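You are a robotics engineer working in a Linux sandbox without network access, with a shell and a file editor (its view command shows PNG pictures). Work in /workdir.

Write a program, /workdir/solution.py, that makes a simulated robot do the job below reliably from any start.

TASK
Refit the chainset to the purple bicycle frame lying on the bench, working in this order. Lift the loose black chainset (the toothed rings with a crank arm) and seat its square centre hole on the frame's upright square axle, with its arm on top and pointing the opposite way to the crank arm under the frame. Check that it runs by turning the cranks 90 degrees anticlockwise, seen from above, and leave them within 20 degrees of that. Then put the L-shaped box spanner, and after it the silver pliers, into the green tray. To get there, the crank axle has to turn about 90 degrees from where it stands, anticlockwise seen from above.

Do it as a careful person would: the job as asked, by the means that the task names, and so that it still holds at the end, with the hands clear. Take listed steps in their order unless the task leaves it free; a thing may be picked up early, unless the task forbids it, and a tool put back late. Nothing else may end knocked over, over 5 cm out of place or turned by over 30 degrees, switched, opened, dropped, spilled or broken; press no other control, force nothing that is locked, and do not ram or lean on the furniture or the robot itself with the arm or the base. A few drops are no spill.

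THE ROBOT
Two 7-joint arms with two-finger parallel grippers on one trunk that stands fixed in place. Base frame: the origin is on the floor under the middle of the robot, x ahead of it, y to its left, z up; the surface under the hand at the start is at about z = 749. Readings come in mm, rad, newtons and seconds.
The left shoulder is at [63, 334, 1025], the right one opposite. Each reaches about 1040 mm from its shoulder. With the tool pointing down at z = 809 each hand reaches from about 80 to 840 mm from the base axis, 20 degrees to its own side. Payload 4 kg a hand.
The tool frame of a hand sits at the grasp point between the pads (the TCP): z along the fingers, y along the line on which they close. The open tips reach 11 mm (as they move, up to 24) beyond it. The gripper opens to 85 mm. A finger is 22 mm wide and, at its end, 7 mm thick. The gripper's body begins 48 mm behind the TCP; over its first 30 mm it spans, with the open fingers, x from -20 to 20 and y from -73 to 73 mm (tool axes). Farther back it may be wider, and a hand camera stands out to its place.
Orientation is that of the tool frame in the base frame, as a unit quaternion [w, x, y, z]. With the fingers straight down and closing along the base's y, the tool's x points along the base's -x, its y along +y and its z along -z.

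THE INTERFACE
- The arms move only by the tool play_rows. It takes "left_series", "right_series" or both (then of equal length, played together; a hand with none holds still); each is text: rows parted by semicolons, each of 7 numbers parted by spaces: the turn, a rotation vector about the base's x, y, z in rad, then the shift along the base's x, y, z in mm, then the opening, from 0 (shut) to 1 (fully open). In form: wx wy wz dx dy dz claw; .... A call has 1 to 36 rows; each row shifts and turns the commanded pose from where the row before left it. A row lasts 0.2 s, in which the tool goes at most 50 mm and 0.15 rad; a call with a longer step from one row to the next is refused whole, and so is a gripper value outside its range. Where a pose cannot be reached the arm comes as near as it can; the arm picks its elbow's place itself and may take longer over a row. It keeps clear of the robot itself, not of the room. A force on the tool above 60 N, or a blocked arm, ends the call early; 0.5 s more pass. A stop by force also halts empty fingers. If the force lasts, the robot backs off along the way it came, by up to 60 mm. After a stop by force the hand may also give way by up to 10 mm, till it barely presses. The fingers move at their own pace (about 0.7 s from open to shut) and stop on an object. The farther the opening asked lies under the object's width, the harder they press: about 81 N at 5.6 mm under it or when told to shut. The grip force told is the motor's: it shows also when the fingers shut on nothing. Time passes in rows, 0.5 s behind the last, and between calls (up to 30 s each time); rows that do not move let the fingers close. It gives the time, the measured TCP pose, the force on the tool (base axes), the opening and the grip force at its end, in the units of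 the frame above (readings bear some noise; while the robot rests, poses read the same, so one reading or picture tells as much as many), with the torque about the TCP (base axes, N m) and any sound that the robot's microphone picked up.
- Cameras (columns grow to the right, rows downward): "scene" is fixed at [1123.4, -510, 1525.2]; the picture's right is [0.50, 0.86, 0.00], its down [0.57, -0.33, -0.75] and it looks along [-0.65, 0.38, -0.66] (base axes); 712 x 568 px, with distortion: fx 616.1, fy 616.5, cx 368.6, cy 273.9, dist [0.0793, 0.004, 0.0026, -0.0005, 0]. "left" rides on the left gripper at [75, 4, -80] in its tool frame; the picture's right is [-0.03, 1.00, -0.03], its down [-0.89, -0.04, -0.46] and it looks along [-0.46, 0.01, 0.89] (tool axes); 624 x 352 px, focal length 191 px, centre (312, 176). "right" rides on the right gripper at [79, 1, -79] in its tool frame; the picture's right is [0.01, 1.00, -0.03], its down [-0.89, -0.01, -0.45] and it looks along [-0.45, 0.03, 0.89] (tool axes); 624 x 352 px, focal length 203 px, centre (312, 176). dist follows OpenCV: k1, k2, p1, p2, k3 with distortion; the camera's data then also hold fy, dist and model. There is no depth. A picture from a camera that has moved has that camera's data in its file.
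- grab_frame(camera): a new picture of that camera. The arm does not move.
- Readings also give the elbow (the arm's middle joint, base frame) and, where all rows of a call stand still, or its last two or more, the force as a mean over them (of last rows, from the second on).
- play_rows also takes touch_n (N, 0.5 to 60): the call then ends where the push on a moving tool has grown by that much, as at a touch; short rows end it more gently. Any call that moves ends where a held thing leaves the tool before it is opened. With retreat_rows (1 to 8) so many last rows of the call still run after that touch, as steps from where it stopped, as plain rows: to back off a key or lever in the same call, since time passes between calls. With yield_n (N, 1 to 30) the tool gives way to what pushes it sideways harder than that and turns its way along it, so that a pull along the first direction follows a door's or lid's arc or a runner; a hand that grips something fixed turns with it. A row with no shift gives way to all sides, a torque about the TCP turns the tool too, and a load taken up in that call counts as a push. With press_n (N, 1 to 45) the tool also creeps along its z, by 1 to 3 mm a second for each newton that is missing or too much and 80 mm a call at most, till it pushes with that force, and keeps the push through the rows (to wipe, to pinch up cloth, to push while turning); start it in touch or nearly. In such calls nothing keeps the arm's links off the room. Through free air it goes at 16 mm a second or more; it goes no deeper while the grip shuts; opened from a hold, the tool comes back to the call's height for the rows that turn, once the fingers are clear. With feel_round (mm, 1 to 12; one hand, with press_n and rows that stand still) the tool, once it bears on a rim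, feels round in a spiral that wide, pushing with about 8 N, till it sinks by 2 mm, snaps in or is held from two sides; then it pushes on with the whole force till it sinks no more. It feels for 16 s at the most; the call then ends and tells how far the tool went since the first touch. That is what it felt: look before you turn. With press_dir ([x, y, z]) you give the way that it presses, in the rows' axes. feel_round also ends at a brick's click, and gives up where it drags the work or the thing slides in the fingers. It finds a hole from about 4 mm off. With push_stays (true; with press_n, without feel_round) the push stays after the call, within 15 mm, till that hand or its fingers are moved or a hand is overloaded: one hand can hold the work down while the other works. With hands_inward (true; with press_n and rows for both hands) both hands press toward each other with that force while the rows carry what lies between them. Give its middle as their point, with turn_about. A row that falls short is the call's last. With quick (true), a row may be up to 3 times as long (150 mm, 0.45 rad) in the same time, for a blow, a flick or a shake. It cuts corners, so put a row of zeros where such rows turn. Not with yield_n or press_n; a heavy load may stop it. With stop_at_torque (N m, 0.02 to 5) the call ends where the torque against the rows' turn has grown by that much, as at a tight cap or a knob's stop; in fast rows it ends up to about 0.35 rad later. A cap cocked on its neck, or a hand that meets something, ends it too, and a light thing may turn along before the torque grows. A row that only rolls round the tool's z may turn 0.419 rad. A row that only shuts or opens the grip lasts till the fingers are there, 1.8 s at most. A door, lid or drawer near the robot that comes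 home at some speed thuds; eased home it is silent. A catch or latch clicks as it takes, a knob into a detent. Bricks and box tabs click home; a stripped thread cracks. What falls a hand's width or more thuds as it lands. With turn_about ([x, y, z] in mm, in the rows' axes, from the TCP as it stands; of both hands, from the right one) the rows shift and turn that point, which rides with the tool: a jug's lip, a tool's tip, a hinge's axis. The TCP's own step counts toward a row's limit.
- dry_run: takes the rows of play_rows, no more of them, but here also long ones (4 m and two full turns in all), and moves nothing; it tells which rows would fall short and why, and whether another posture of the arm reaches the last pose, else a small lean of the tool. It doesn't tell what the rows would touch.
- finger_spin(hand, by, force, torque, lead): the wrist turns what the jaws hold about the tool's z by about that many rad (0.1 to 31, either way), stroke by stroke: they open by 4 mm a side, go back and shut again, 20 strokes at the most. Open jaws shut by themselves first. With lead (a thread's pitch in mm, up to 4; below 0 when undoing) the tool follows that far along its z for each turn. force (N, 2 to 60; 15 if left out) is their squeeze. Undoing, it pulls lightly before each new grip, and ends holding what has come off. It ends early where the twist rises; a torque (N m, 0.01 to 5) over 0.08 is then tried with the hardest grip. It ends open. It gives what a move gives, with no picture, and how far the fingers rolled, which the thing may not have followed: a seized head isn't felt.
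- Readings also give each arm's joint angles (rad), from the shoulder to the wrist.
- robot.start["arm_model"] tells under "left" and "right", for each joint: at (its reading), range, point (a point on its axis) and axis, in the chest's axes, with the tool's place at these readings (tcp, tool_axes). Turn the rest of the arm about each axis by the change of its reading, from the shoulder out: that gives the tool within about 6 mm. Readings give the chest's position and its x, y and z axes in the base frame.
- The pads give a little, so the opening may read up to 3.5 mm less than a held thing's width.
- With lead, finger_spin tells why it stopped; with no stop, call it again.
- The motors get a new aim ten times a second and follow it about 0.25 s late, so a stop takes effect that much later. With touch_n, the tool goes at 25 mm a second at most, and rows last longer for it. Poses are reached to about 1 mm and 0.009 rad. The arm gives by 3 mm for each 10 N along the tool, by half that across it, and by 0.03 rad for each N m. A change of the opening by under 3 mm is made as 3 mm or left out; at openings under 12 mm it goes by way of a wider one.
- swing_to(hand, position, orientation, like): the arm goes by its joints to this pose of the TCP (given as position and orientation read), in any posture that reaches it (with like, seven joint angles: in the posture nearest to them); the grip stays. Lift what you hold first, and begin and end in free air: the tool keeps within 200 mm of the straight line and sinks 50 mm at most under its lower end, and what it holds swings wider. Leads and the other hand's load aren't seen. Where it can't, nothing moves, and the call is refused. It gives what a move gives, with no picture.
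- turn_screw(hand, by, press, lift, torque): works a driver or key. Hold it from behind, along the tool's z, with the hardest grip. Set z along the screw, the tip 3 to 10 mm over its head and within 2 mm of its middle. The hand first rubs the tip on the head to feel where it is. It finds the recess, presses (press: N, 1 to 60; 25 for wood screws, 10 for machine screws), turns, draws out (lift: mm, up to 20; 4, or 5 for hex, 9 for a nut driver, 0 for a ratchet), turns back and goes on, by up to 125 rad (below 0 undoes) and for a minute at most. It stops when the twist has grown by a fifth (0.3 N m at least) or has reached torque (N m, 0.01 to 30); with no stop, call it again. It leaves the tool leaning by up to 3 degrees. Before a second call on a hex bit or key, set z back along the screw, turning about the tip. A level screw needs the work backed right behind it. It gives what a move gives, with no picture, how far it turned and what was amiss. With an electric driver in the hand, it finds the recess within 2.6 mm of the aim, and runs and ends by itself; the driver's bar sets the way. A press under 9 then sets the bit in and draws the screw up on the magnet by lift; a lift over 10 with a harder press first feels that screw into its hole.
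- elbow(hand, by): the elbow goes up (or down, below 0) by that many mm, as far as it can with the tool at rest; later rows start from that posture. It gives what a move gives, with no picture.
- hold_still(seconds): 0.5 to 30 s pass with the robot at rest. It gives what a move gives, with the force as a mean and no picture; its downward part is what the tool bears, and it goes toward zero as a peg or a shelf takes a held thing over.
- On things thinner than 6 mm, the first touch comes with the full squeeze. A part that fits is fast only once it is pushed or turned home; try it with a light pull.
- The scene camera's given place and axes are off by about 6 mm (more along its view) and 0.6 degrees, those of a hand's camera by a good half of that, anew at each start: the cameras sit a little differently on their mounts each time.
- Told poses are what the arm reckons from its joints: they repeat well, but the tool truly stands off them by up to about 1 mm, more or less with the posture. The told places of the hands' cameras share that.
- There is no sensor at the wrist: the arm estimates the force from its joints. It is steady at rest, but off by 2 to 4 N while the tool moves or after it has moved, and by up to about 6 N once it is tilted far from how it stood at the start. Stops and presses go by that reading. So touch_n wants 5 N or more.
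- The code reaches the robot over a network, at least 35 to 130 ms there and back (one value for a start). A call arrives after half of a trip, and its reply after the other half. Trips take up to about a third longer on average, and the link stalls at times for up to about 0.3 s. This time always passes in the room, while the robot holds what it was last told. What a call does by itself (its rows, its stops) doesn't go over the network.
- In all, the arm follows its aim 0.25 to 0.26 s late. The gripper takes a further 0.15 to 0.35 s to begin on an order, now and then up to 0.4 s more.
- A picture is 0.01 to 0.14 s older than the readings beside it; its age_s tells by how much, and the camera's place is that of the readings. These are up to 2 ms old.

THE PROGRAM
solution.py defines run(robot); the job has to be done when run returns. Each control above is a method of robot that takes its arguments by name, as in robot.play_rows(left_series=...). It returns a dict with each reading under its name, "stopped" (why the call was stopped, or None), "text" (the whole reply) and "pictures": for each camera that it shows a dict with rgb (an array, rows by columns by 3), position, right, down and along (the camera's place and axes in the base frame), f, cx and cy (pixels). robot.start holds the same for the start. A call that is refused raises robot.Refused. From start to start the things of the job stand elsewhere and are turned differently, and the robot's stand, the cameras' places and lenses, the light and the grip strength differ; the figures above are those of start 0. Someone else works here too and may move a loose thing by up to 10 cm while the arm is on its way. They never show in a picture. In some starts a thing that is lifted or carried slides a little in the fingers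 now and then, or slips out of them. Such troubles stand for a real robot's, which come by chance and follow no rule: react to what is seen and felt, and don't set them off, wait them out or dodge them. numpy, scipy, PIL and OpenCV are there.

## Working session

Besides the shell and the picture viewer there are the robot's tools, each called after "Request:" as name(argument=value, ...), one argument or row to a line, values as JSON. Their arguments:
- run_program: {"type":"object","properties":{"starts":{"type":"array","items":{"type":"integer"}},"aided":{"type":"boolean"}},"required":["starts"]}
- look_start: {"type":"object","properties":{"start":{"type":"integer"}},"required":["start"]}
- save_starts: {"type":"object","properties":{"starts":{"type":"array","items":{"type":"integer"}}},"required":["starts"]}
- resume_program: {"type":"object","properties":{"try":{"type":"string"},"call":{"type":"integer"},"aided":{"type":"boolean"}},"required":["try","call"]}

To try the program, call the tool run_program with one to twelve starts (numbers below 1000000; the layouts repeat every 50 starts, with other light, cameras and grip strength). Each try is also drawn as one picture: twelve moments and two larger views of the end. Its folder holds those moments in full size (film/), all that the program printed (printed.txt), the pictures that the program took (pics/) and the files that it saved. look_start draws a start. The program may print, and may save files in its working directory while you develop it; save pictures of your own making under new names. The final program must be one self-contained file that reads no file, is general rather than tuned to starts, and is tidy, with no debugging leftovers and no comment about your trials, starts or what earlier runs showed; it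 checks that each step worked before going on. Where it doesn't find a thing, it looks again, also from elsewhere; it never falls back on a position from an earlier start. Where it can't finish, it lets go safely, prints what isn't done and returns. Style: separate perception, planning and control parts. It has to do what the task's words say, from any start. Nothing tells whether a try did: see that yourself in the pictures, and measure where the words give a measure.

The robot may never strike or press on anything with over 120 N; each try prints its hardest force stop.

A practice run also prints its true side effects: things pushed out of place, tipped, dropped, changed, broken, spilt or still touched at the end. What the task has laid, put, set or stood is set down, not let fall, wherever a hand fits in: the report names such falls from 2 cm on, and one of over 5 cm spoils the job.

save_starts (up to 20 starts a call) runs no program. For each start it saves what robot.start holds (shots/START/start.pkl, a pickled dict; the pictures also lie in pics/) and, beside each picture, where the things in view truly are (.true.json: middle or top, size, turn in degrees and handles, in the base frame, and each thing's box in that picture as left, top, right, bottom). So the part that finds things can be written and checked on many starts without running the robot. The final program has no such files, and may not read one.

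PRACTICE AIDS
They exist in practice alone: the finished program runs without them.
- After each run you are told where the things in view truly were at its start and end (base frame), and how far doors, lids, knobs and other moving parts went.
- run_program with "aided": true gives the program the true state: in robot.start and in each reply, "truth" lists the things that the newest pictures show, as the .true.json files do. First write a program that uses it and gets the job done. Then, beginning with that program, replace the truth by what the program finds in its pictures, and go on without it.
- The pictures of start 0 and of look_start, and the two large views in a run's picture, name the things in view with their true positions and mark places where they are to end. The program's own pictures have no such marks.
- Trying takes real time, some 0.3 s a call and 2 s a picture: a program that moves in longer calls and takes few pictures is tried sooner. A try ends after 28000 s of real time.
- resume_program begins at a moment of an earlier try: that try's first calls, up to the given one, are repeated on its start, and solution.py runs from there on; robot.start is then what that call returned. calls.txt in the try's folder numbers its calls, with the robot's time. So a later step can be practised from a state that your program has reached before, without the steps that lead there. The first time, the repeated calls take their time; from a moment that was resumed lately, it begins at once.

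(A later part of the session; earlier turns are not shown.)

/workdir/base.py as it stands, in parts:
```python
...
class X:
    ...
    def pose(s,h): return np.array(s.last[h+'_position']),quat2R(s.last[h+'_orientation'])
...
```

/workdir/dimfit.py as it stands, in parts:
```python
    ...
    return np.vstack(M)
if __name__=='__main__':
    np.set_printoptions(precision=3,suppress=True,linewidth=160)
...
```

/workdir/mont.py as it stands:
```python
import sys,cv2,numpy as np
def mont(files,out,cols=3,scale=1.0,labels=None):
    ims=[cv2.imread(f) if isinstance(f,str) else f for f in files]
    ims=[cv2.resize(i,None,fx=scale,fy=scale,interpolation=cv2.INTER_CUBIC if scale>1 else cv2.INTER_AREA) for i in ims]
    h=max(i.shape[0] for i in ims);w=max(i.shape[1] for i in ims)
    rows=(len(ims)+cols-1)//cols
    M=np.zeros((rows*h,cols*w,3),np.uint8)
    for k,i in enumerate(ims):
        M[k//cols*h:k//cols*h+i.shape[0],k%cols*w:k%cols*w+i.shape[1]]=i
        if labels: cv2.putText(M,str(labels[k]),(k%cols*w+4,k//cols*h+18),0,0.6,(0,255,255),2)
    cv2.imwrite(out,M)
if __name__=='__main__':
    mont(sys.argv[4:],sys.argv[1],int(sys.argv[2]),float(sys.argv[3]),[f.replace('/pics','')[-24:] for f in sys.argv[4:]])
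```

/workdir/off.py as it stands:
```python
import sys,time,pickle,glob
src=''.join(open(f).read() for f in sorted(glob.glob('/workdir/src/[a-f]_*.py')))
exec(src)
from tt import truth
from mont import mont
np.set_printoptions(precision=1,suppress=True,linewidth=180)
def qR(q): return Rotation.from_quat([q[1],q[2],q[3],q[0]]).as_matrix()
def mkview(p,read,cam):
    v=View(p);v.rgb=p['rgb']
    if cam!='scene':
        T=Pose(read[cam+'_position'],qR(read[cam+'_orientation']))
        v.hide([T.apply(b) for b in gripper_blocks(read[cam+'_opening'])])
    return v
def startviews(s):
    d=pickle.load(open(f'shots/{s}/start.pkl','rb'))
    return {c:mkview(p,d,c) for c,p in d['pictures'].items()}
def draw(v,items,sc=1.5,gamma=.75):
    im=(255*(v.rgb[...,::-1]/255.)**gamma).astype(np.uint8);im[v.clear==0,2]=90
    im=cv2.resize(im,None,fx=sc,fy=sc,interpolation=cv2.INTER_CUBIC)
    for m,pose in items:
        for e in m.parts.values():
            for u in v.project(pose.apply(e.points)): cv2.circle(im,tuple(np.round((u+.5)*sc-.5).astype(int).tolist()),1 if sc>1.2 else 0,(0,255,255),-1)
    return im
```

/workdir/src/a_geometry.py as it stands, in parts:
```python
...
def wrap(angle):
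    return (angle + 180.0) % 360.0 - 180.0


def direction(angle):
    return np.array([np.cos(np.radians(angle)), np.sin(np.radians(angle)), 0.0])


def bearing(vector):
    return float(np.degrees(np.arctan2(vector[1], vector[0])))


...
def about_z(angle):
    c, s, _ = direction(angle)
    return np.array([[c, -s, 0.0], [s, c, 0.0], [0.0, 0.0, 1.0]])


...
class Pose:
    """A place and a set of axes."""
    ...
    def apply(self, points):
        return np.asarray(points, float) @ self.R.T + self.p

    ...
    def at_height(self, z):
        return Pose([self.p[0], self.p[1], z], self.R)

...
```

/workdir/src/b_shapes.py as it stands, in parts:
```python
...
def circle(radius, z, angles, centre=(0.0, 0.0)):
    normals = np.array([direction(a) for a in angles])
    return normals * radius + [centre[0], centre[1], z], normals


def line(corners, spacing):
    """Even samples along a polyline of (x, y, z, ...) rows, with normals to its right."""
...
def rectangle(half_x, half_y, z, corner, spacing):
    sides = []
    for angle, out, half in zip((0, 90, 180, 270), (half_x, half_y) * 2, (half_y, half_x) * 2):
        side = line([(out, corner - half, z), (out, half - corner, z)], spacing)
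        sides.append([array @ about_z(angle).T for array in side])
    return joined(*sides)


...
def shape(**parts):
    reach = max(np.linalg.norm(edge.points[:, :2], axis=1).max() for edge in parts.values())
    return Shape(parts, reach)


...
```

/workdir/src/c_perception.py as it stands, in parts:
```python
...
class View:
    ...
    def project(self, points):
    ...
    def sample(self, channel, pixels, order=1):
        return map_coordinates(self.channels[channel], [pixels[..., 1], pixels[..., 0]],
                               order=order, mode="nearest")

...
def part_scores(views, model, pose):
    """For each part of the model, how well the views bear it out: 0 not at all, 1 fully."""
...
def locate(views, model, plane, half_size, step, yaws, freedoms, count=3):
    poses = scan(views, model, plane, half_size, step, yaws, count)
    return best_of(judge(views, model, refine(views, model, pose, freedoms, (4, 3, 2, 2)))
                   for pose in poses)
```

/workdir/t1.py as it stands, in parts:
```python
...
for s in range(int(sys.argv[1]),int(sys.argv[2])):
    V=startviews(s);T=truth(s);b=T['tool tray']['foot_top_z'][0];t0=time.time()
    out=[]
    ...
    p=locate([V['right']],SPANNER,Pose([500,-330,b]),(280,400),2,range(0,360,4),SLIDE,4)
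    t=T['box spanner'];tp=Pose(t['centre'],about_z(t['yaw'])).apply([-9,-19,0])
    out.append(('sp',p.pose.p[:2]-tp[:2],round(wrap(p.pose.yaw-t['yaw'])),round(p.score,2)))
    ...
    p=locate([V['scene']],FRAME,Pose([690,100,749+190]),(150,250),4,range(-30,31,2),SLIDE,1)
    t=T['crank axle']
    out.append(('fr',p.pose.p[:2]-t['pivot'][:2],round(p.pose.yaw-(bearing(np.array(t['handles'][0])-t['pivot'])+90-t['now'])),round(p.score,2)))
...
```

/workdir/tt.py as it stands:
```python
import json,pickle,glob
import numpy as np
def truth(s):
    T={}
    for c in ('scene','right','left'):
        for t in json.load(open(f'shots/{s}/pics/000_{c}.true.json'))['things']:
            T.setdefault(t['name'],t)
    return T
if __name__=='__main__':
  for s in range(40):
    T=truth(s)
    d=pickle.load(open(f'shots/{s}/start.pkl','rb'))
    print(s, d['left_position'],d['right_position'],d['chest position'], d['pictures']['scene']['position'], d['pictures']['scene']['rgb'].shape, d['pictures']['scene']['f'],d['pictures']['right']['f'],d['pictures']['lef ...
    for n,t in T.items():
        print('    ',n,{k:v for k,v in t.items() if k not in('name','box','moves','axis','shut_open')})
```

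View /workdir/v/m.png

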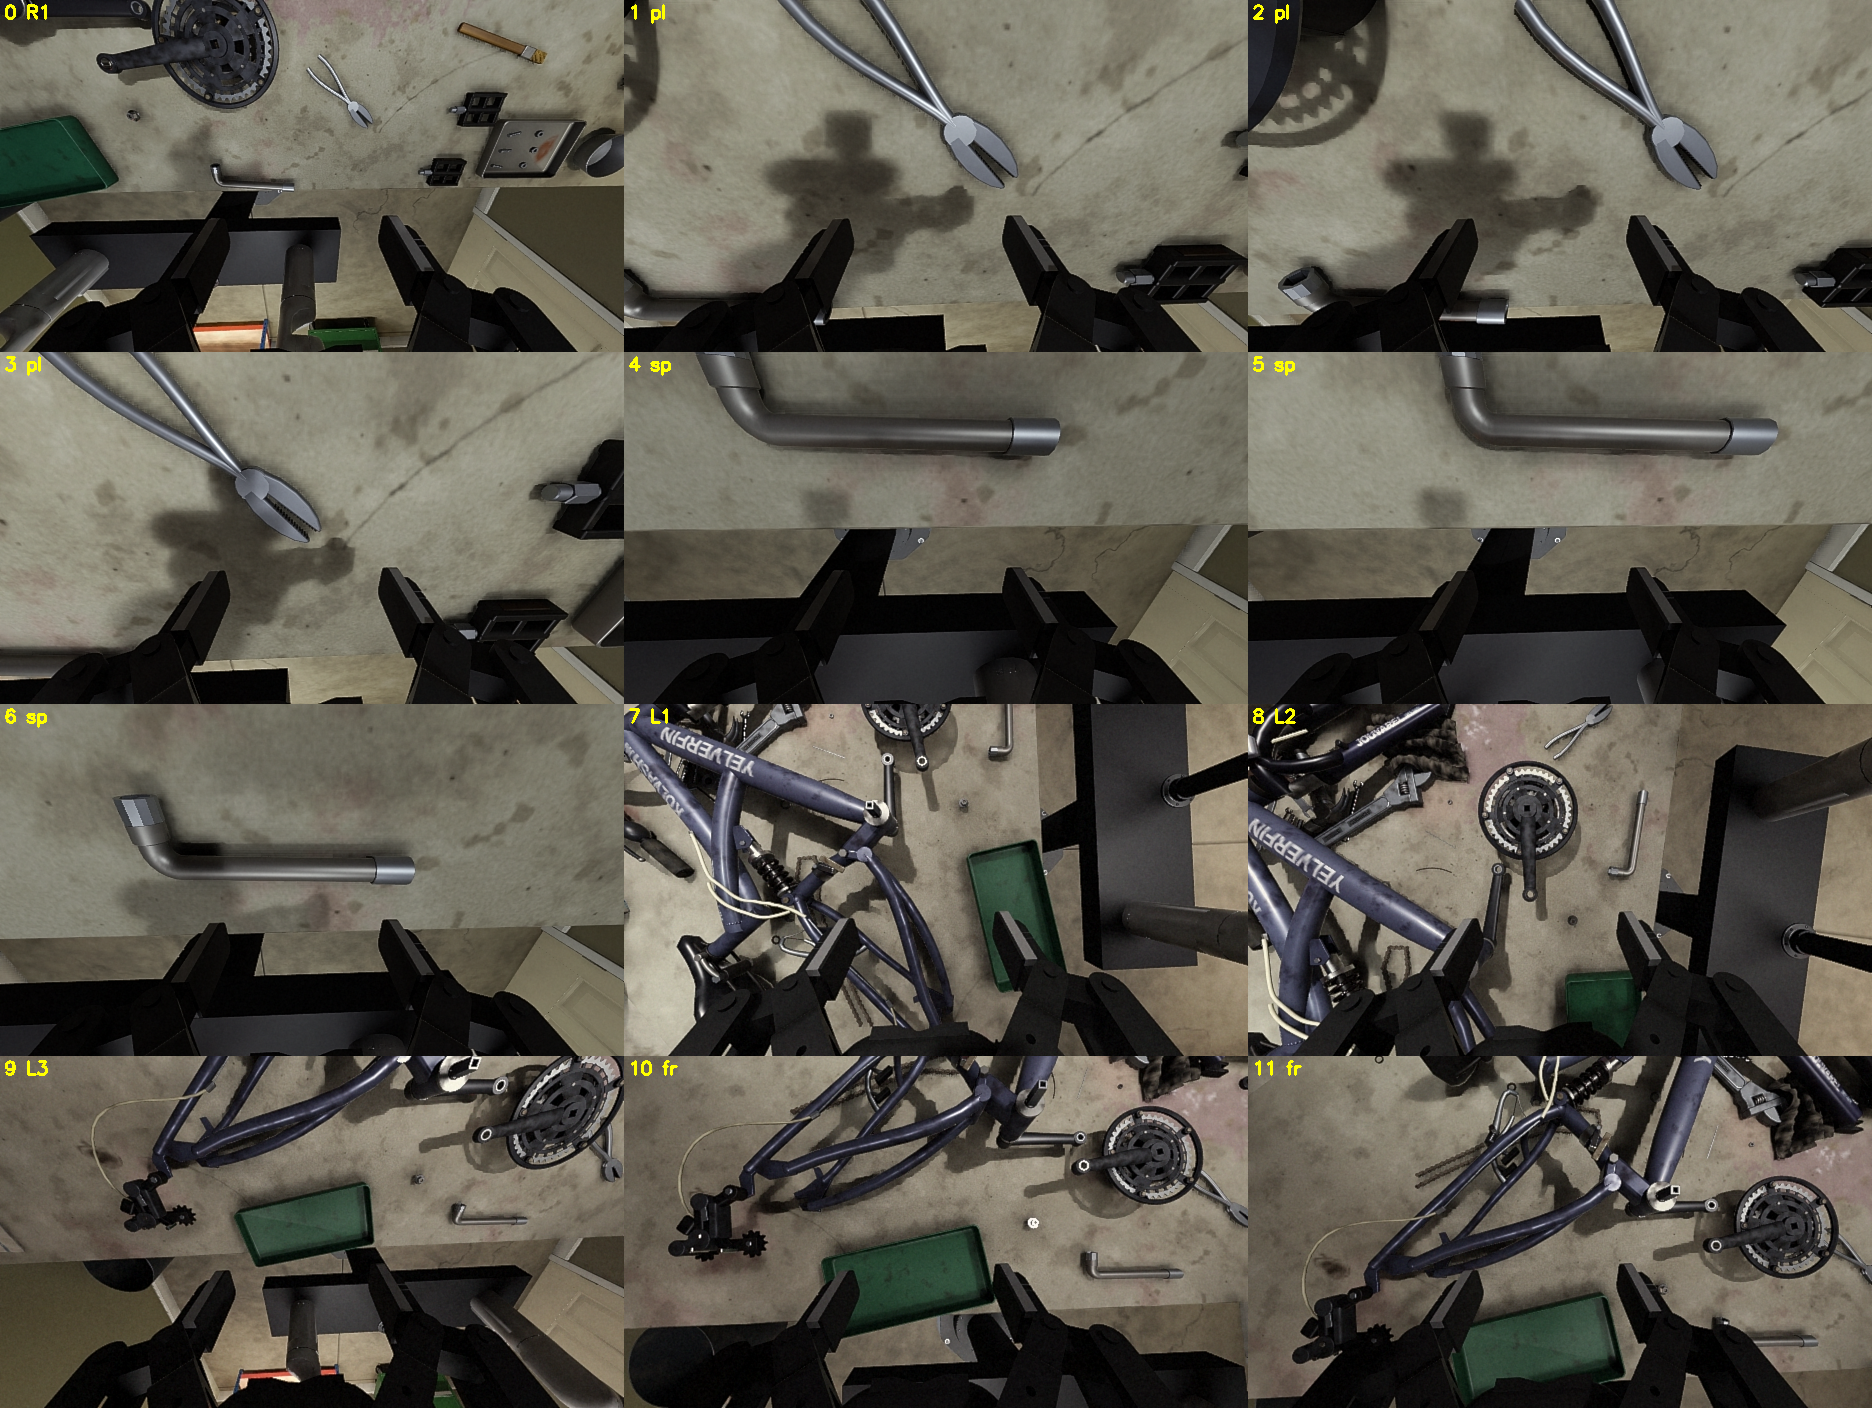

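```bash
cd /workdir && python - <<'E'
import pickle,numpy as np
from off import *
d=pickle.load(open('shots/0/start.pkl','rb'))
print(d['arm_model'])
for s in range(0,40,3):
    d=pickle.load(open(f'shots/{s}/start.pkl','rb'))
    o=[]
    for h,sg in (('left',1),('right',-1)):
        P=Pose(d[h+'_position'],qR(d[h+'_orientation']))
        w=P.p-310*P.R[:,2]-[60,330*sg,1025]
        o.append((P.p,round(P.yaw),round(wrap(P.yaw-bearing(w))),np.degrees(d[h+'_joint angles']).round()))
    print(s,o)
E
cat runs/007_start0/printed.txt | grep -v "move to" | cut -c1-260 | awk 'NR%2==1' | head -40
```

```text
{'left': {'at': [0.60842, 0.20577, -0.09704, 1.26484, 0.02007, 1.67237, 2.44032], 'range': [[-3.05433, 3.05433], [-2.19911, 2.19911], [-3.05433, 3.05433], [0.03491, 2.53073], [-3.05433, 3.05433], [-2.04204, 2.04204], [-3.05433, 3.05433]], 'point': [[60.0, 330.0, -128.4], [63.1, 334.4, 0.0], [102.0, 315.1, 205.9], [133.1, 285.7, 412.0], [287.4, 147.0, 433.2], [367.8, 78.8, 443.9], [367.6, 78.8, 276.4]], 'axis': [[0.0, 0.0, -1.0], [0.5715, 0.8206, 0.0], [0.1676, -0.1167, 0.9789], [0.6467, 0.7625, -0.0198], [0.76, -0.642, 0.1009], [0.6453, 0.7639, 0.0001], [-0.0003, 0.0005, -1.0]], 'slides': [False, False, False, False, False, False, False], 'tcp': [367.6, 78.9, 134.4], 'tool_axes': [[-1.0, 0.0001, 0.0003], [0.0001, 1.0, 0.0005], [-0.0003, 0.0005, -1.0]]}, 'right': {'at': [-0.4475, 0.21049, -0.95435, 1.43466, 0.17157, 1.58336, 2.64784], 'range': [[-3.05433, 3.05433], [-2.19911, 2.19911], [-3.05433, 3.05433], [0.03491, 2.53073], [-3.05433, 3.05433], [-2.04204, 2.04204], [-3.05433, 3.05433]], 'point': [[60.0, -330.0, -128.4], [57.7, -334.8, 0.0], [94.5, -359.6, 205.7], [131.2, -373.1, 412.6], [311.7, -268.7, 416.4], [404.8, -218.3, 417.8], [404.8, -218.2, 250.3]], 'axis': [[0.0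, 0.0, 1.0], [0.4327, 0.9015, 0.0], [-0.1883, 0.0904, -0.9779], [-0.4693, 0.8664, 0.1704], [-0.8803, -0.4742, -0.013], [-0.4743, 0.8804, -0.0003], [-0.0006, 0.0, 1.0]], 'slides': [False, False, False, False, False, False, False], 'tcp': [404.9, -218.2, 108.3], 'tool_axes': [[-1.0, -0.0004, -0.0006], [-0.0004, 1.0, 0.0], [0.0006, 0.0, -1.0]]}}
0 [(array([ 367.5,   79.1, 1159.2]), 180, -141, array([ 35.,  12.,  -6.,  72.,   1.,  96., 140.])), (array([ 404.9, -218. , 1133. ]), 180, 162, array([-26.,  12., -55.,  82.,  10.,  91., 152.]))]
3 [(array([ 427.3,  169.4, 1105.3]), -180, -156, array([ -0.,  15., -32.,  81.,   8.,  87., 149.])), (array([ 386.5, -249.5, 1174.3]), -180, 166, array([130., -32.,  71.,  81.,  31., 107., 128.]))]
6 [(array([ 420.4,  185.2, 1096.5]), 180, -158, array([-13.,  15., -45.,  85.,  11.,  85., 147.])), (array([ 428.3, -166.6, 1106.3]), 180, 156, array([-12.,  19., -52.,  80.,  15.,  88., 142.]))]
9 [(array([ 370.4,   61.3, 1175.9]), 180, -139, array([ 37.,  14.,  -5.,  67.,   1., 100., 138.])), (array([ 454.5, -412.7, 1096. ]), 180, -168, array([  28.,   16.,   55.,   85.,  -13.,   86., -154.]))]
12 [(array([ 439.3,  136.6, 1093.1]), -180, -153, array([  8.,  17., -26.,  79.,   8.,  85., 146.])), (array([ 368.5, -275.2, 1157.6]), 180, 170, array([ -58.,   24., -102.,   85.,   24.,  100.,  140.]))]
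15 [(array([ 343.8,  152.8, 1166.7]), 180, -148, array([ 12.,   4., -22.,  81.,   1.,  96., 147.])), (array([ 396.2, -233.8, 1107.5]), 180, 164, array([129., -26.,  83.,  92.,  26.,  91., 134.]))]
18 [(array([ 435.8,  146.8, 1111.5]), 180, -154, array([ -0.,  18., -38.,  77.,  11.,  89., 144.])), (array([ 435.3, -324.5, 1094.2]), -180, 179, array([-52.,  37., -97.,  87.,  37.,  97., 139.]))]
21 [(array([ 358.9,  111.8, 1166.6]), -180, -144, array([ 34.,   8.,  -3.,  76.,   0.,  96., 144.])), (array([ 414.4, -197.6, 1111.4]), 180, 160, array([-24.,  17., -60.,  83.,  14.,  88., 145.]))]
24 [(array([ 439.5,  133.3, 1127.6]), 180, -153, array([ 10.,  17., -26.,  72.,   8.,  92., 146.])), (array([ 399.7, -227.7, 1111.4]), 180, 163, array([131., -27.,  83.,  90.,  27.,  93., 132.]))]
27 [(array([ 428.1,  166.8, 1138.3]), 180, -156, array([ -1.,  15., -34.,  75.,   8.,  93., 148.])), (array([ 426.9, -172.2, 1139.1]), 180, 157, array([ -2.,  14., -34.,  75.,   8.,  92., 149.]))]
30 [(array([ 425.8,  172. , 1152.7]), -180, -157, array([ -2.,  14., -34.,  73.,   8.,  95., 149.])), (array([ 352.3, -131.7, 1167.8]), 180, 146, array([ 33.,   6.,  -1.,  78.,   0.,  96., 146.]))]
33 [(array([ 448.2,  103.1, 1130.2]), 180, -150, array([ 16.,  20., -23.,  67.,   8.,  94., 143.])), (array([ 379.1, -261.3, 1120.3]), 180, 168, array([124., -33.,  70.,  93.,  31.,  98., 128.]))]
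36 [(array([ 368.8,   74.8, 1143.9]), 180, -140, array([ 37.,  12.,  -3.,  75.,   1.,  93., 140.])), (array([ 326.6, -186.6, 1194.5]), 180, 152, array([ 31.,  -1.,   3.,  80.,   0., 101., 152.]))]
39 [(array([ 542.6,   33.5, 1060.5]), 180, -148, array([ 24.,  38., -18.,  51.,  11.,  92., 142.])), (array([ 421.6, -344. , 1139.1]), 180, -178, array([117., -32.,  78.,  84.,  32., 101., 146.]))]
t 3.0 right [480.3, -329.8, 1149.7] [-0.002, 0.707, 0.707, -0.001] F [-1.0, -0.1, -0.2] T [0.1, -0.08, -0.18] op 85.3 0.0 q [-0.384, 0.307, -0.567, 1.208, 0.161, 1.674, 1.424] None []
t 6.7 right [519.7, -349.7, 1149.9] [0.0, 1.0, 0.0, -0.002] F [-0.8, -0.9, -0.1] T [0.11, -0.04, -0.02] op 85.3 0.1 q [-0.185, 0.377, -0.237, 1.068, 0.087, 1.71, -0.023] None []
t 9.8 right [490.7, -436.5, 824.5] [0.003, 1.0, 0.0, 0.0] F [0.2, 0.1, 0.4] T [0.04, 0.05, -0.01] op 85.3 0.0 q [-0.368, 0.613, -0.185, 1.822, 0.168, 0.721, 0.089] None []
t 11.7 right [491.3, -376.0, 823.6] [-0.003, 1.0, 0.0, 0.002] F [0.3, -1.6, 0.9] T [0.16, 0.08, 0.14] op 85.3 0.0 q [-0.241, 0.599, -0.185, 1.861, 0.154, 0.695, -0.03] None []
t 13.8 right [491.6, -496.1, 824.0] [0.003, 1.0, 0.0, -0.001] F [-0.7, 0.7, -0.5] T [-0.04, -0.03, 0.0] op 85.3 0.0 q [-0.487, 0.644, -0.18, 1.758, 0.164, 0.754, 0.222] None []
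t 18.3 right [315.3, -220.8, 831.4] [-0.001, 1.0, 0.0, -0.002] F [0.8, 0.7, 1.1] T [0.01, 0.16, 0.1] op 85.3 0.0 q [0.148, 0.358, -0.311, 2.335, 0.227, 0.478, -0.642] None []
t 20.1 right [314.6, -159.6, 831.8] [0.001, 1.0, -0.001, -0.002] F [1.1, -1.6, -0.5] T [0.18, 0.21, -0.03] op 85.3 0.0 q [0.354, 0.398, -0.293, 2.25, 0.227, 0.524, -0.826] None []
t 22.8 right [374.2, -218.3, 832.7] [0.002, 1.0, 0.0, 0.003] F [1.5, -1.8, -0.7] T [0.31, 0.24, 0.0] op 85.3 0.1 q [0.122, 0.433, -0.284, 2.173, 0.234, 0.559, -0.581] None []
t 27.0 right [399.3, -550.4, 1099.1] [-0.003, 0.985, -0.172, 0.0] F [-1.0, -0.4, 0.0] T [0.09, -0.08, -0.02] op 85.3 0.0 q [-0.639, 0.223, -0.073, 1.433, 0.012, 1.489, 0.22] None []
t 30.8 left [600.3, 239.9, 1130.1] [-0.165, -0.687, 0.688, -0.167] F [-0.5, 1.4, 0.2] T [-0.14, -0.11, -0.01] op 85.3 0.1 q [0.021, 0.576, 0.257, 0.915, -0.611, 1.737, 1.693] None []
t 33.7 left [560.1, -40.3, 1100.6] [0.15, 0.744, -0.626, 0.176] F [-0.4, 1.0, 0.4] T [-0.1, -0.07, -0.02] op 85.3 0.1 q [0.572, 0.541, 0.232, 1.065, -0.531, 1.318, 1.087] None []
t 37.6 left [540.0, 299.9, 1149.9] [0.001, 1.0, -0.001, 0.0] F [0.6, 0.8, -1.3] T [-0.08, -0.01, -0.08] op 85.3 0.0 q [0.431, 0.454, 0.7, 1.012, -0.293, 1.763, 0.161] None []
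t 40.2 left [450.0, 249.6, 1080.0] [0.001, 0.966, 0.003, 0.259] F [1.4, 3.2, 1.6] T [-0.38, 0.24, -0.2] op 85.3 0.0 q [0.822, -0.148, 0.426, 2.009, 0.351, 0.805, -0.576] None []
t 42.9 left [599.8, 249.9, 1079.8] [-0.001, 0.966, -0.001, 0.258] F [1.0, 1.4, -0.6] T [-0.15, 0.02, -0.2] op 85.3 0.0 q [0.635, 0.232, 0.548, 1.648, -0.075, 0.777, -0.091] None []
t 45.5 left [599.9, 480.3, 1079.9] [-0.001, 0.966, -0.001, 0.259] F [1.2, 1.9, 0.1] T [-0.31, 0.11, -0.21] op 85.3 0.0 q [0.016, 0.278, 0.517, 1.587, -0.468, 0.876, 0.675] None []
t 48.0 left [450.3, 480.0, 1079.6] [0.001, 0.966, 0.0, 0.26] F [0.9, 2.2, -0.2] T [-0.12, 0.02, -0.29] op 85.3 0.0 q [-0.009, -0.07, 0.532, 1.948, -0.318, 0.826, 0.714] None []
t 51.7 left [450.0, 619.9, 1060.3] [0.002, 0.966, 0.0, 0.26] F [-0.1, 1.3, 1.1] T [-0.17, -0.01, -0.24] op 85.3 0.0 q [-0.26, 0.222, 0.787, 1.759, -0.71, 1.042, 1.325] None []
t 55.1 left [414.5, 468.3, 949.1] [-0.001, 0.928, 0.002, 0.373] F [-0.8, 1.5, -0.1] T [-0.17, -0.06, -0.32] op 85.3 0.0 q [-0.531, 0.086, 0.267, 2.532, -1.695, 0.538, 2.332] None []
t 59.8 left [450.2, 99.8, 1000.4] [0.001, 0.924, -0.384, 0.0] F [1.7, 1.4, -0.1] T [-0.28, 0.23, -0.17] op 42.4 0.0 q [0.206, 0.428, -0.482, 1.518, 0.202, 1.246, 0.073] None []
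t 63.8 left [450.3, 99.6, 1000.6] [0.0, 0.924, 0.383, 0.0] F [1.8, 1.2, -0.3] T [-0.3, 0.23, -0.08] op 21.6 0.0 q [0.445, 0.387, -0.122, 1.525, 0.049, 1.23, -1.36] None []
```

```bash
cd /workdir && cat > t2.py <<'E'
from off import *
S=pickle.load(open('runs/007_start0/shots.pkl','rb'))
V=[mkview(p,p['read'],p['cam']) for p in S]
ims=[]
t0=time.time()
f=locate([V[7]],FRAME,Pose([690,100,749+190]),(150,250),4,range(-30,31,2),SLIDE,1);print(f.pose.p,f.pose.yaw,f.score,part_scores([V[7]],FRAME,f.pose),time.time()-t0)
lc=locate([V[7]],LOWER_CRANK,f.pose,(12,12),2,range(0,360,2),SLIDE,1);print(lc.pose.p,lc.pose.yaw,lc.score,time.time()-t0)
ims.append(draw(V[7],[(FRAME,f.pose),(LOWER_CRANK,lc.pose)]))
c=locate([V[8]],CHAINSET_OUTLINE,Pose([620,-140,749+81]),(200,250),3,range(0,360,4),SLIDE_AND_RISE,2);print(c.pose.p,c.pose.yaw,c.score,time.time()-t0)
ims.append(draw(V[8],[(CHAINSET_OUTLINE,c.pose),(FRAME,f.pose)]))
S=pickle.load(open('runs/006_start0/shots.pkl','rb'))
W=[mkview(p,p['read'],p['cam']) for p in S]
a=locate(W[:3],AXLE,f.pose,(25,25),.6,range(0,90,4),SLIDE_AND_RISE,2);print(a.pose.p,a.pose.yaw,a.score,part_scores(W[:3],AXLE,a.pose),time.time()-t0)
ims.append(draw(W[0],[(AXLE,a.pose),(LOWER_CRANK,lc.pose)]))
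ims.append(draw(W[2],[(AXLE,a.pose),(LOWER_CRANK,lc.pose)]))
mont(ims,'v/m.png',2)
E
python t2.py
```

```text
[691.9  84.3 939. ] -0.09517854178993626 0.6445626686575625 {'down': np.float64(0.8452589100804823), 'link': np.float64(0.5655543804168701), 'seat': np.float64(0.7052143498470909), 'upper_stay': np.float64(0.672911802927653)} 0.10040950775146484
[693.9  90.3 939. ] -90.91646124919897 0.9313354828778435 0.15232181549072266
[ 638.7 -200.8  826.1] 99.86111033002972 0.888042602065741 0.3421289920806885
[691.3  87.6 935.8] 84.27152661633646 0.9242971729096912 {'bore': np.float64(0.9935042971656436), 'rim': np.float64(0.9862289428710938), 'cup': np.float64(0.8805842081705729)} 0.8033270835876465
```

View /workdir/v/m.png

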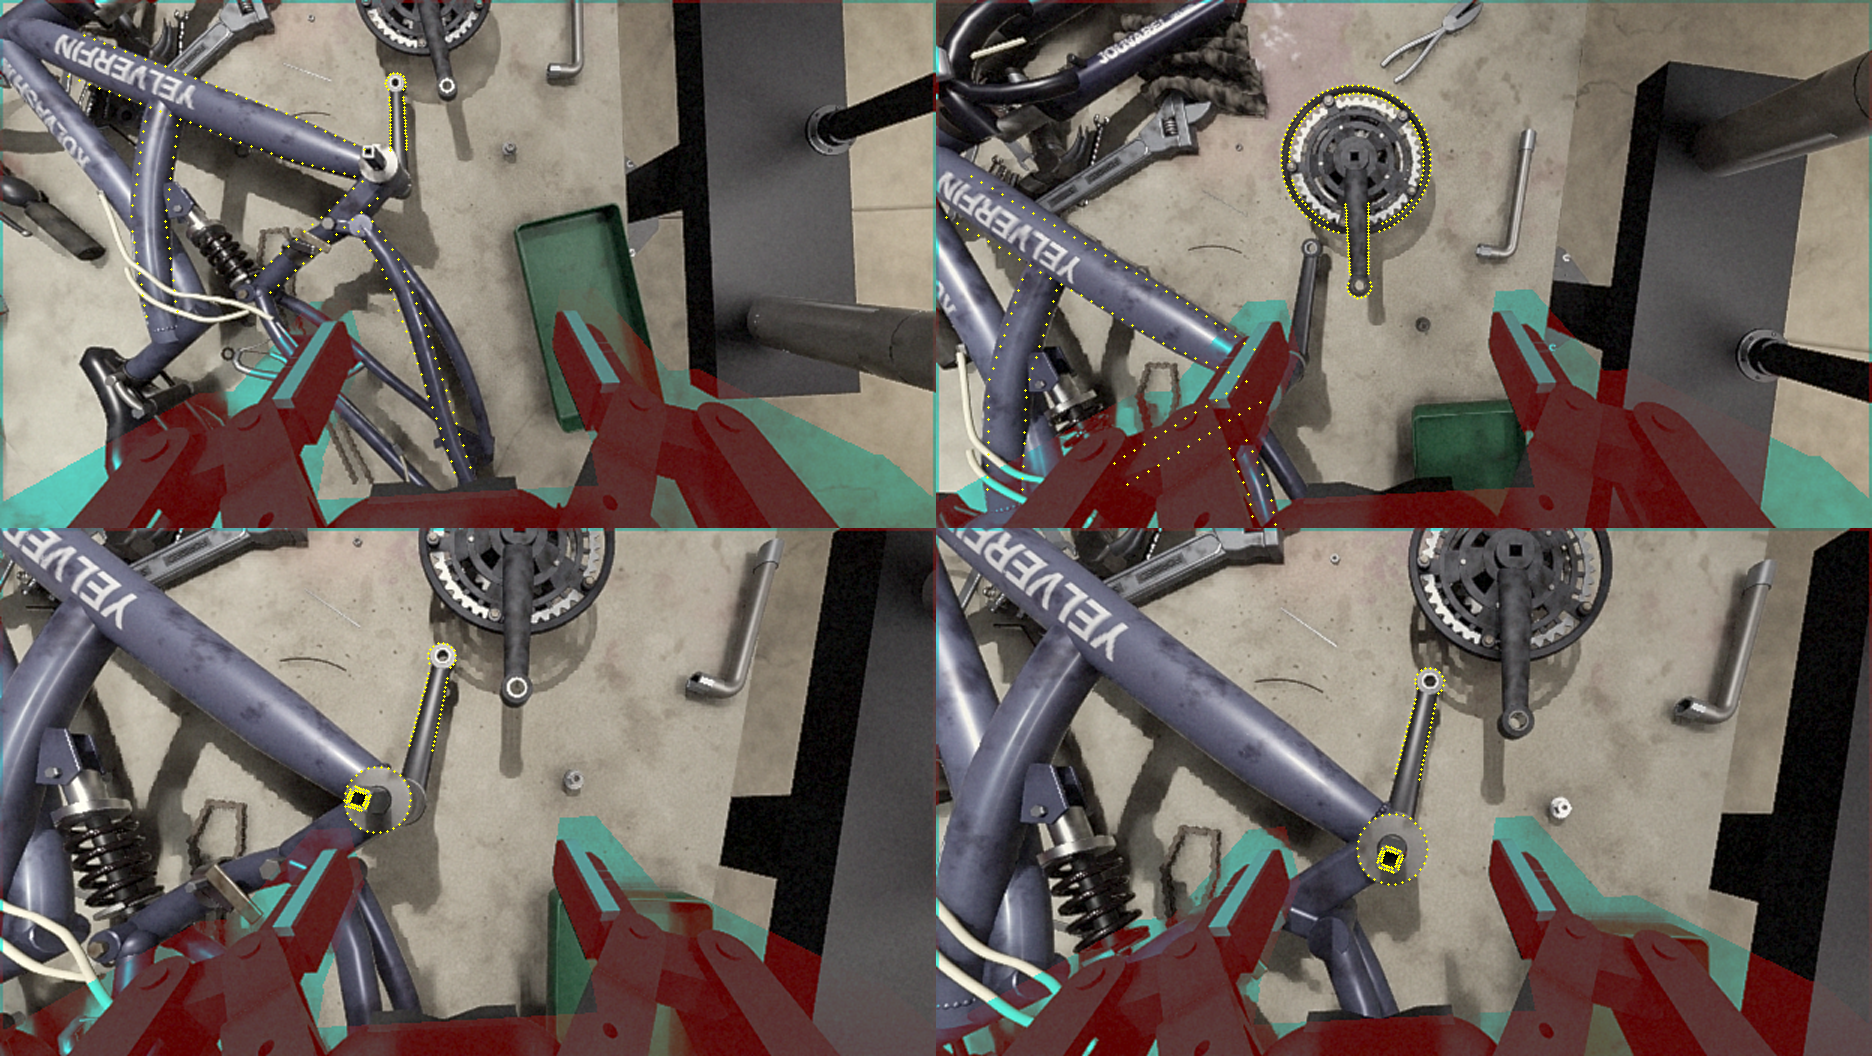

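```bash
cd /workdir && cat > lay.py <<'E'
from off import *
def layout(s):
    T=truth(s);b=T['tool tray']['foot_top_z'][0]
    t=T['crank axle'];lc=bearing(np.array(t['handles'][0])-t['pivot'])
    L=dict(bench=b,frame=Pose([*t['pivot'][:2],b+190],about_z(lc+90-t['now'])),crank=lc)
    t=T['pliers'];L['pliers']=Pose(np.array(t['centre'])+31*direction(t['yaw']+90),about_z(t['yaw']+85)).at_height(b)
    t=T['box spanner'];L['spanner']=(Pose(t['centre'],about_z(t['yaw']))@Pose([-9,-19,0])).at_height(b)
    t=T['tool tray'];L['tray']=Pose(t['centre'],about_z(t['yaw'])).at_height(b)
    t=T['chainset'];a=t['yaw']+174.7;L['chainset']=Pose(np.array(t['handles'][0])-124.3*direction(a),about_z(a)).at_height(b+81)
    L['T']=T
    return L
def plan(L,extra=None,k=.3):
    im=np.full((int(1400*k),int(800*k),3),255,np.uint8)
    px=lambda p:(int((p[0]-200)*k),int((750-p[1])*k))
    c=[px(L['tray'].apply([a*170,b*85,0])) for a,b in((1,1),(1,-1),(-1,-1),(-1,1))];cv2.fillConvexPoly(im,np.array(c),(120,200,120))
    for sp in list(FRAME_TUBES.values())+FRAME_EXTRAS:
        for a,b in zip(sp,sp[1:]): cv2.line(im,px(L['frame'].apply(a[:3])),px(L['frame'].apply(b[:3])),(160,60,110),max(1,int(2*a[3]*k)))
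    cv2.circle(im,px(L['frame'].p),int(101*k),(0,0,0),1);cv2.line(im,px(L['frame'].p),px(L['frame'].p+180*direction(L['crank']-95)),(0,0,0),3)
    for m,n,col in((PLIERS,'pliers',(255,0,0)),(SPANNER,'spanner',(0,0,255)),(CHAINSET_OUTLINE,'chainset',(90,90,90))):
        for e in m.parts.values():
            for p in L[n].apply(e.points): cv2.circle(im,px(p),0,col,-1)
    for n in('crank bolt',):
        if n in L['T']:cv2.circle(im,px(L['T'][n]['centre']),3,(0,140,255),-1)
    if extra: extra(im,px)
    cv2.rectangle(im,(0,0),(im.shape[1]-1,im.shape[0]-1),(200,200,200))
    return im
if __name__=='__main__':
    ims=[plan(layout(s)) for s in range(40)]
    for s,i in enumerate(ims):cv2.putText(i,str(s),(5,20),0,.7,(0,0,0),2)
    mont(ims,'v/m.png',10,.82)
E
python lay.py
```

```text
Traceback (most recent call last):
  File "/workdir/lay.py", line 28, in <module>
    ims=[plan(layout(s)) for s in range(40)]
              ~~~~~~^^^
  File "/workdir/lay.py", line 9, in layout
    t=T['chainset'];a=t['yaw']+174.7;L['chainset']=Pose(np.array(t['handles'][0])-124.3*direction(a),about_z(a)).at_height(b+81)
      ~^^^^^^^^^^^^
KeyError: 'chainset'
```

View /workdir/v/m.png

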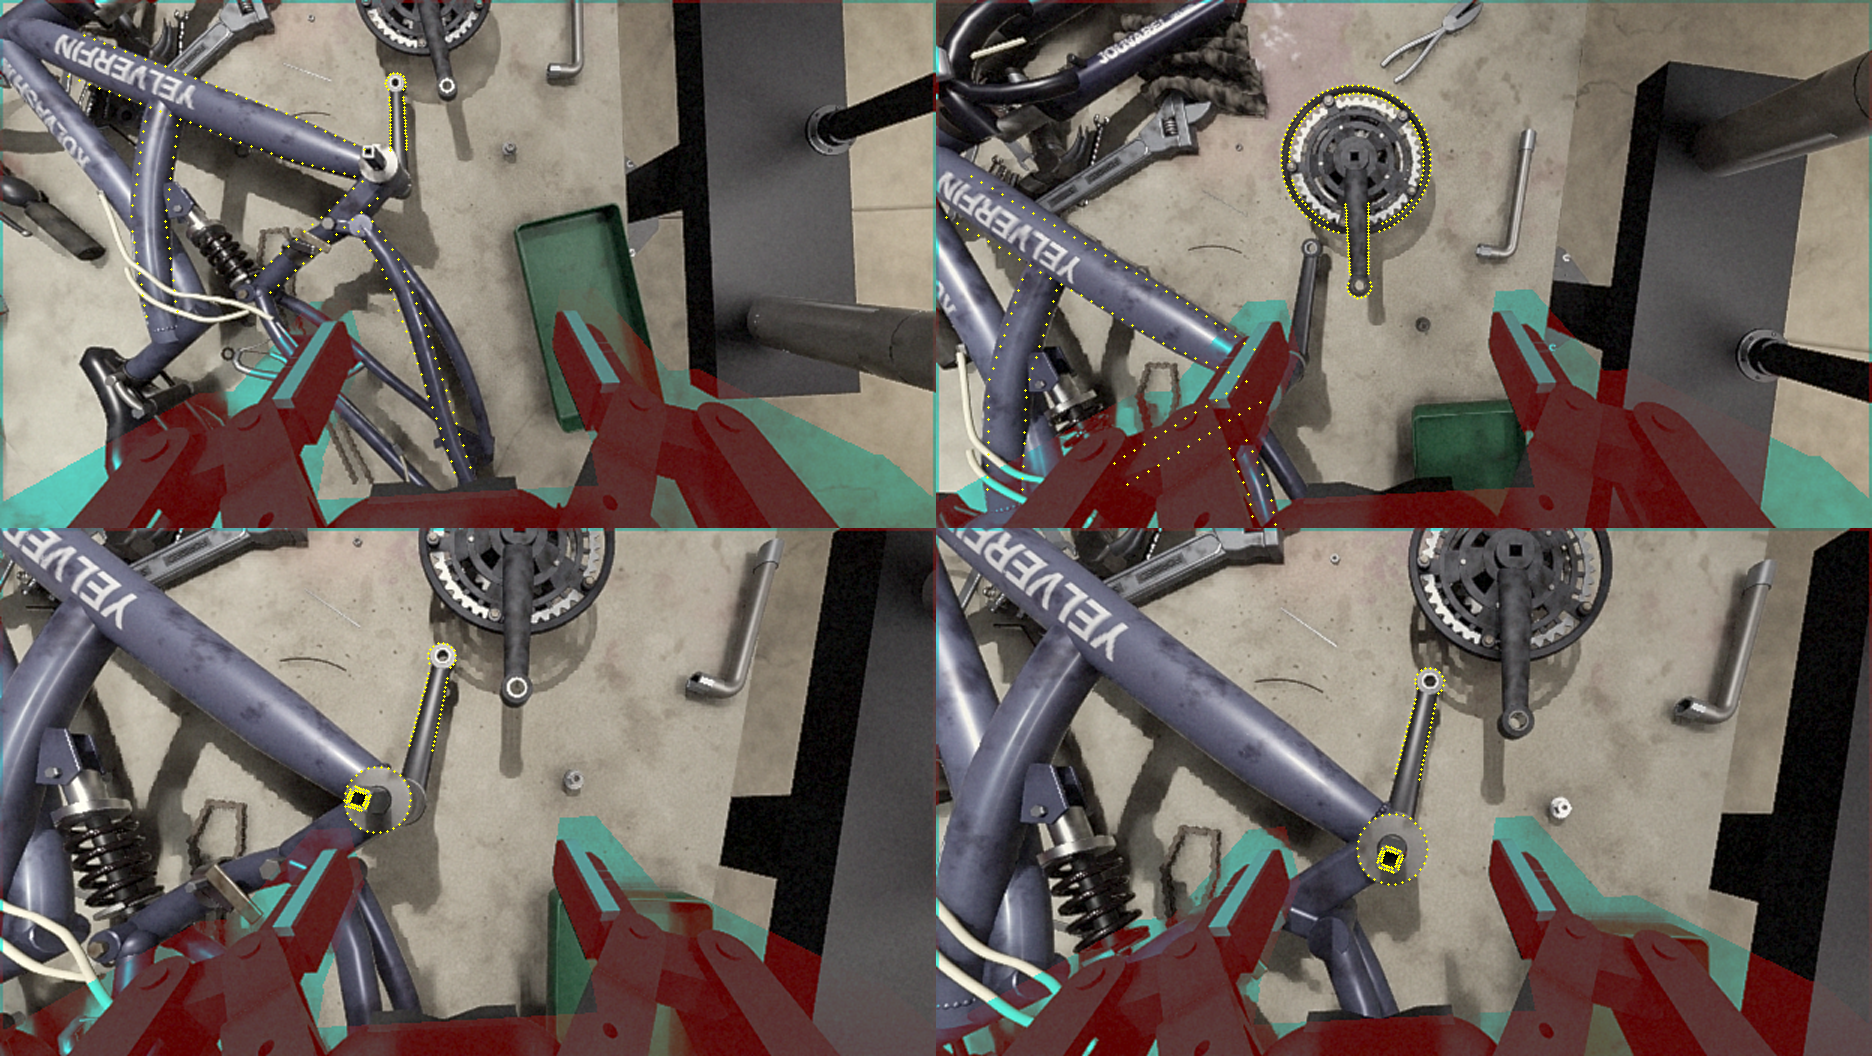

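```bash
cd /workdir && python - <<'E'
from tt import truth
for s in range(40):
    T=truth(s)
    if 'chainset' not in T: print(s,list(T))
E
sed -i "s/t=T\['chainset'\]/t=T.get('chainset',truth(0)['chainset'])/" lay.py && python lay.py
```

```text
3 ['crank axle', 'box spanner', 'tool tray', 'pliers', 'crank bolt', 'swing arm']
14 ['crank axle', 'box spanner', 'tool tray', 'pliers', 'crank bolt']
16 ['crank axle', 'box spanner', 'tool tray', 'pliers', 'crank bolt']
36 ['crank axle', 'box spanner', 'tool tray', 'pliers', 'crank bolt']
```

View /workdir/v/m.png

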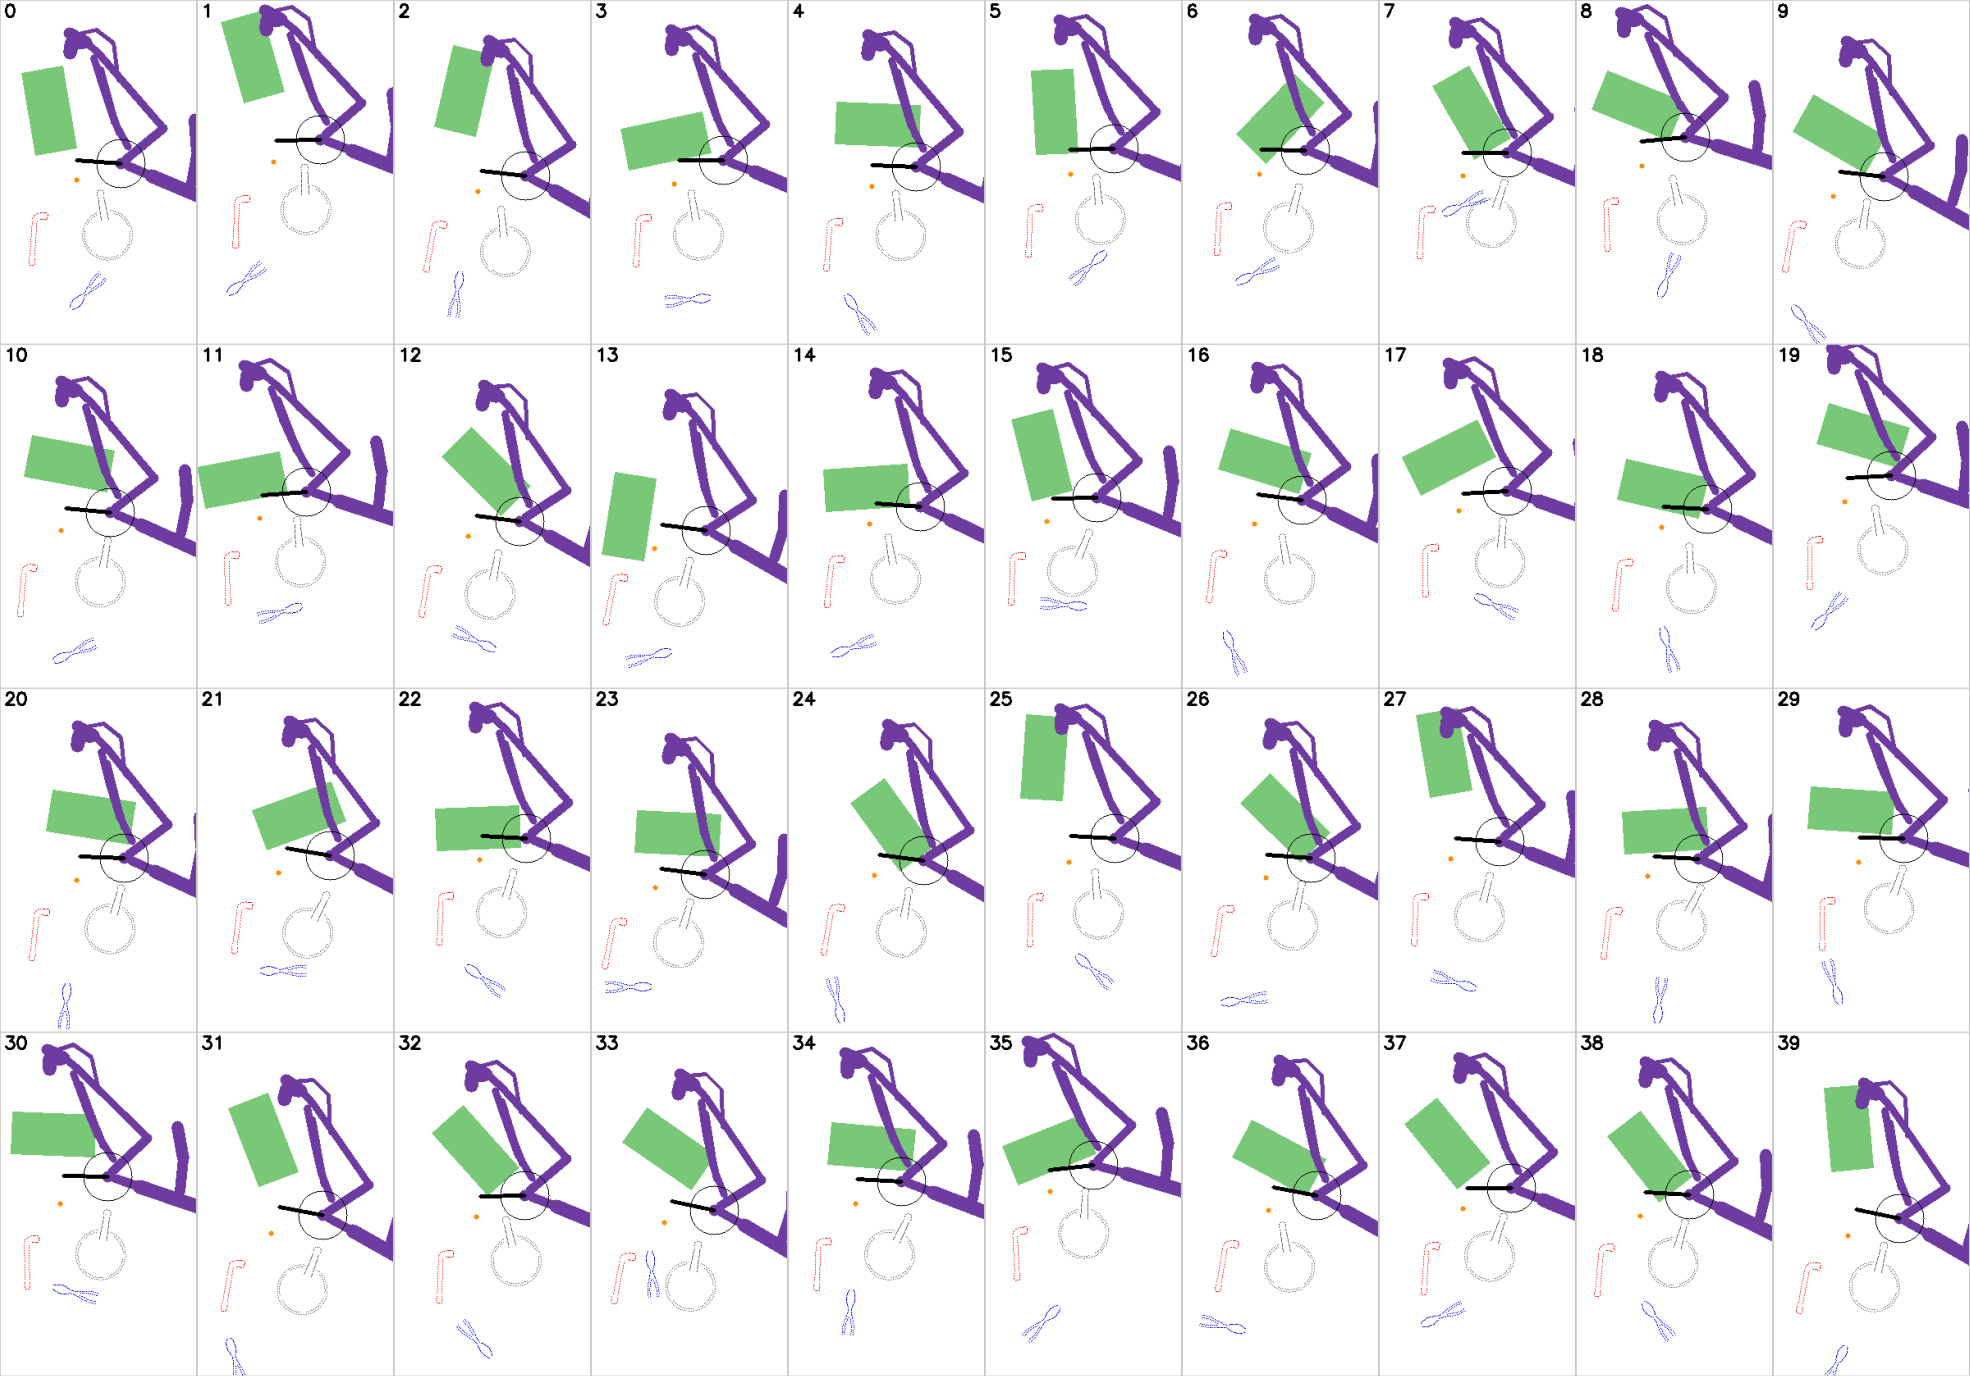

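```bash
cd /workdir && python - <<'E'
from lay import *
ims=[]
for s in range(40):
    L=layout(s);V=startviews(s);v=V['right']
    xs,ys=np.meshgrid(np.arange(-140,160,1.25),np.arange(85,-45,-1.25))
    px=v.project(L['spanner'].apply(np.stack([xs,ys,0*xs+12],-1))).astype(np.float32)
    im=cv2.remap(v.rgb[...,::-1].copy(),px[...,0],px[...,1],cv2.INTER_CUBIC)
    c=v.sample('cool',px);c=np.clip((c-np.median(c))*120+100,0,255).astype(np.uint8)
    ims.append(np.vstack([im,cv2.cvtColor(c,cv2.COLOR_GRAY2BGR)]))
mont(ims,'v/m.png',8,1.0,list(range(40)))
print(truth(0)['pliers'],truth(0)['box spanner'],truth(0)['tool tray'])
print([truth(s)['pliers']['size'] for s in range(12)],[truth(s)['box spanner']['size'] for s in range(12)])
E
```

```text
{'name': 'pliers', 'centre': [551.0, -436.0, 754.0], 'size': [30.0, 190.0, 11.0], 'yaw': 141.0, 'tilt': 0, 'foot_top_z': [748.0, 760.0], 'box': [161, 416, 289, 437]} {'name': 'box spanner', 'centre': [355.0, -220.0, 762.0], 'size': [209.0, 24.0, 64.0], 'yaw': -94.0, 'tilt': 95, 'foot_top_z': [746.0, 777.0], 'box': [240, 270, 360, 310]} {'name': 'tool tray', 'centre': [400.0, 300.0, 769.0], 'size': [340.0, 170.0, 40.0], 'yaw': 100.0, 'tilt': 0, 'foot_top_z': [749.0, 789.0], 'box': [455, 164, 626, 278]}
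[[30.0, 190.0, 11.0], [30.0, 190.0, 11.0], [30.0, 190.0, 11.0], [30.0, 190.0, 11.0], [30.0, 190.0, 11.0], [30.0, 190.0, 11.0], [30.0, 190.0, 11.0], [30.0, 190.0, 11.0], [30.0, 190.0, 11.0], [30.0, 190.0, 11.0], [30.0, 190.0, 11.0], [30.0, 190.0, 11.0]] [[209.0, 24.0, 64.0], [209.0, 24.0, 64.0], [209.0, 24.0, 64.0], [209.0, 24.0, 64.0], [209.0, 24.0, 64.0], [209.0, 24.0, 64.0], [209.0, 24.0, 64.0], [209.0, 24.0, 64.0], [209.0, 24.0, 64.0], [209.0, 24.0, 64.0], [209.0, 24.0, 64.0], [209.0, 24.0, 64.0]]
```

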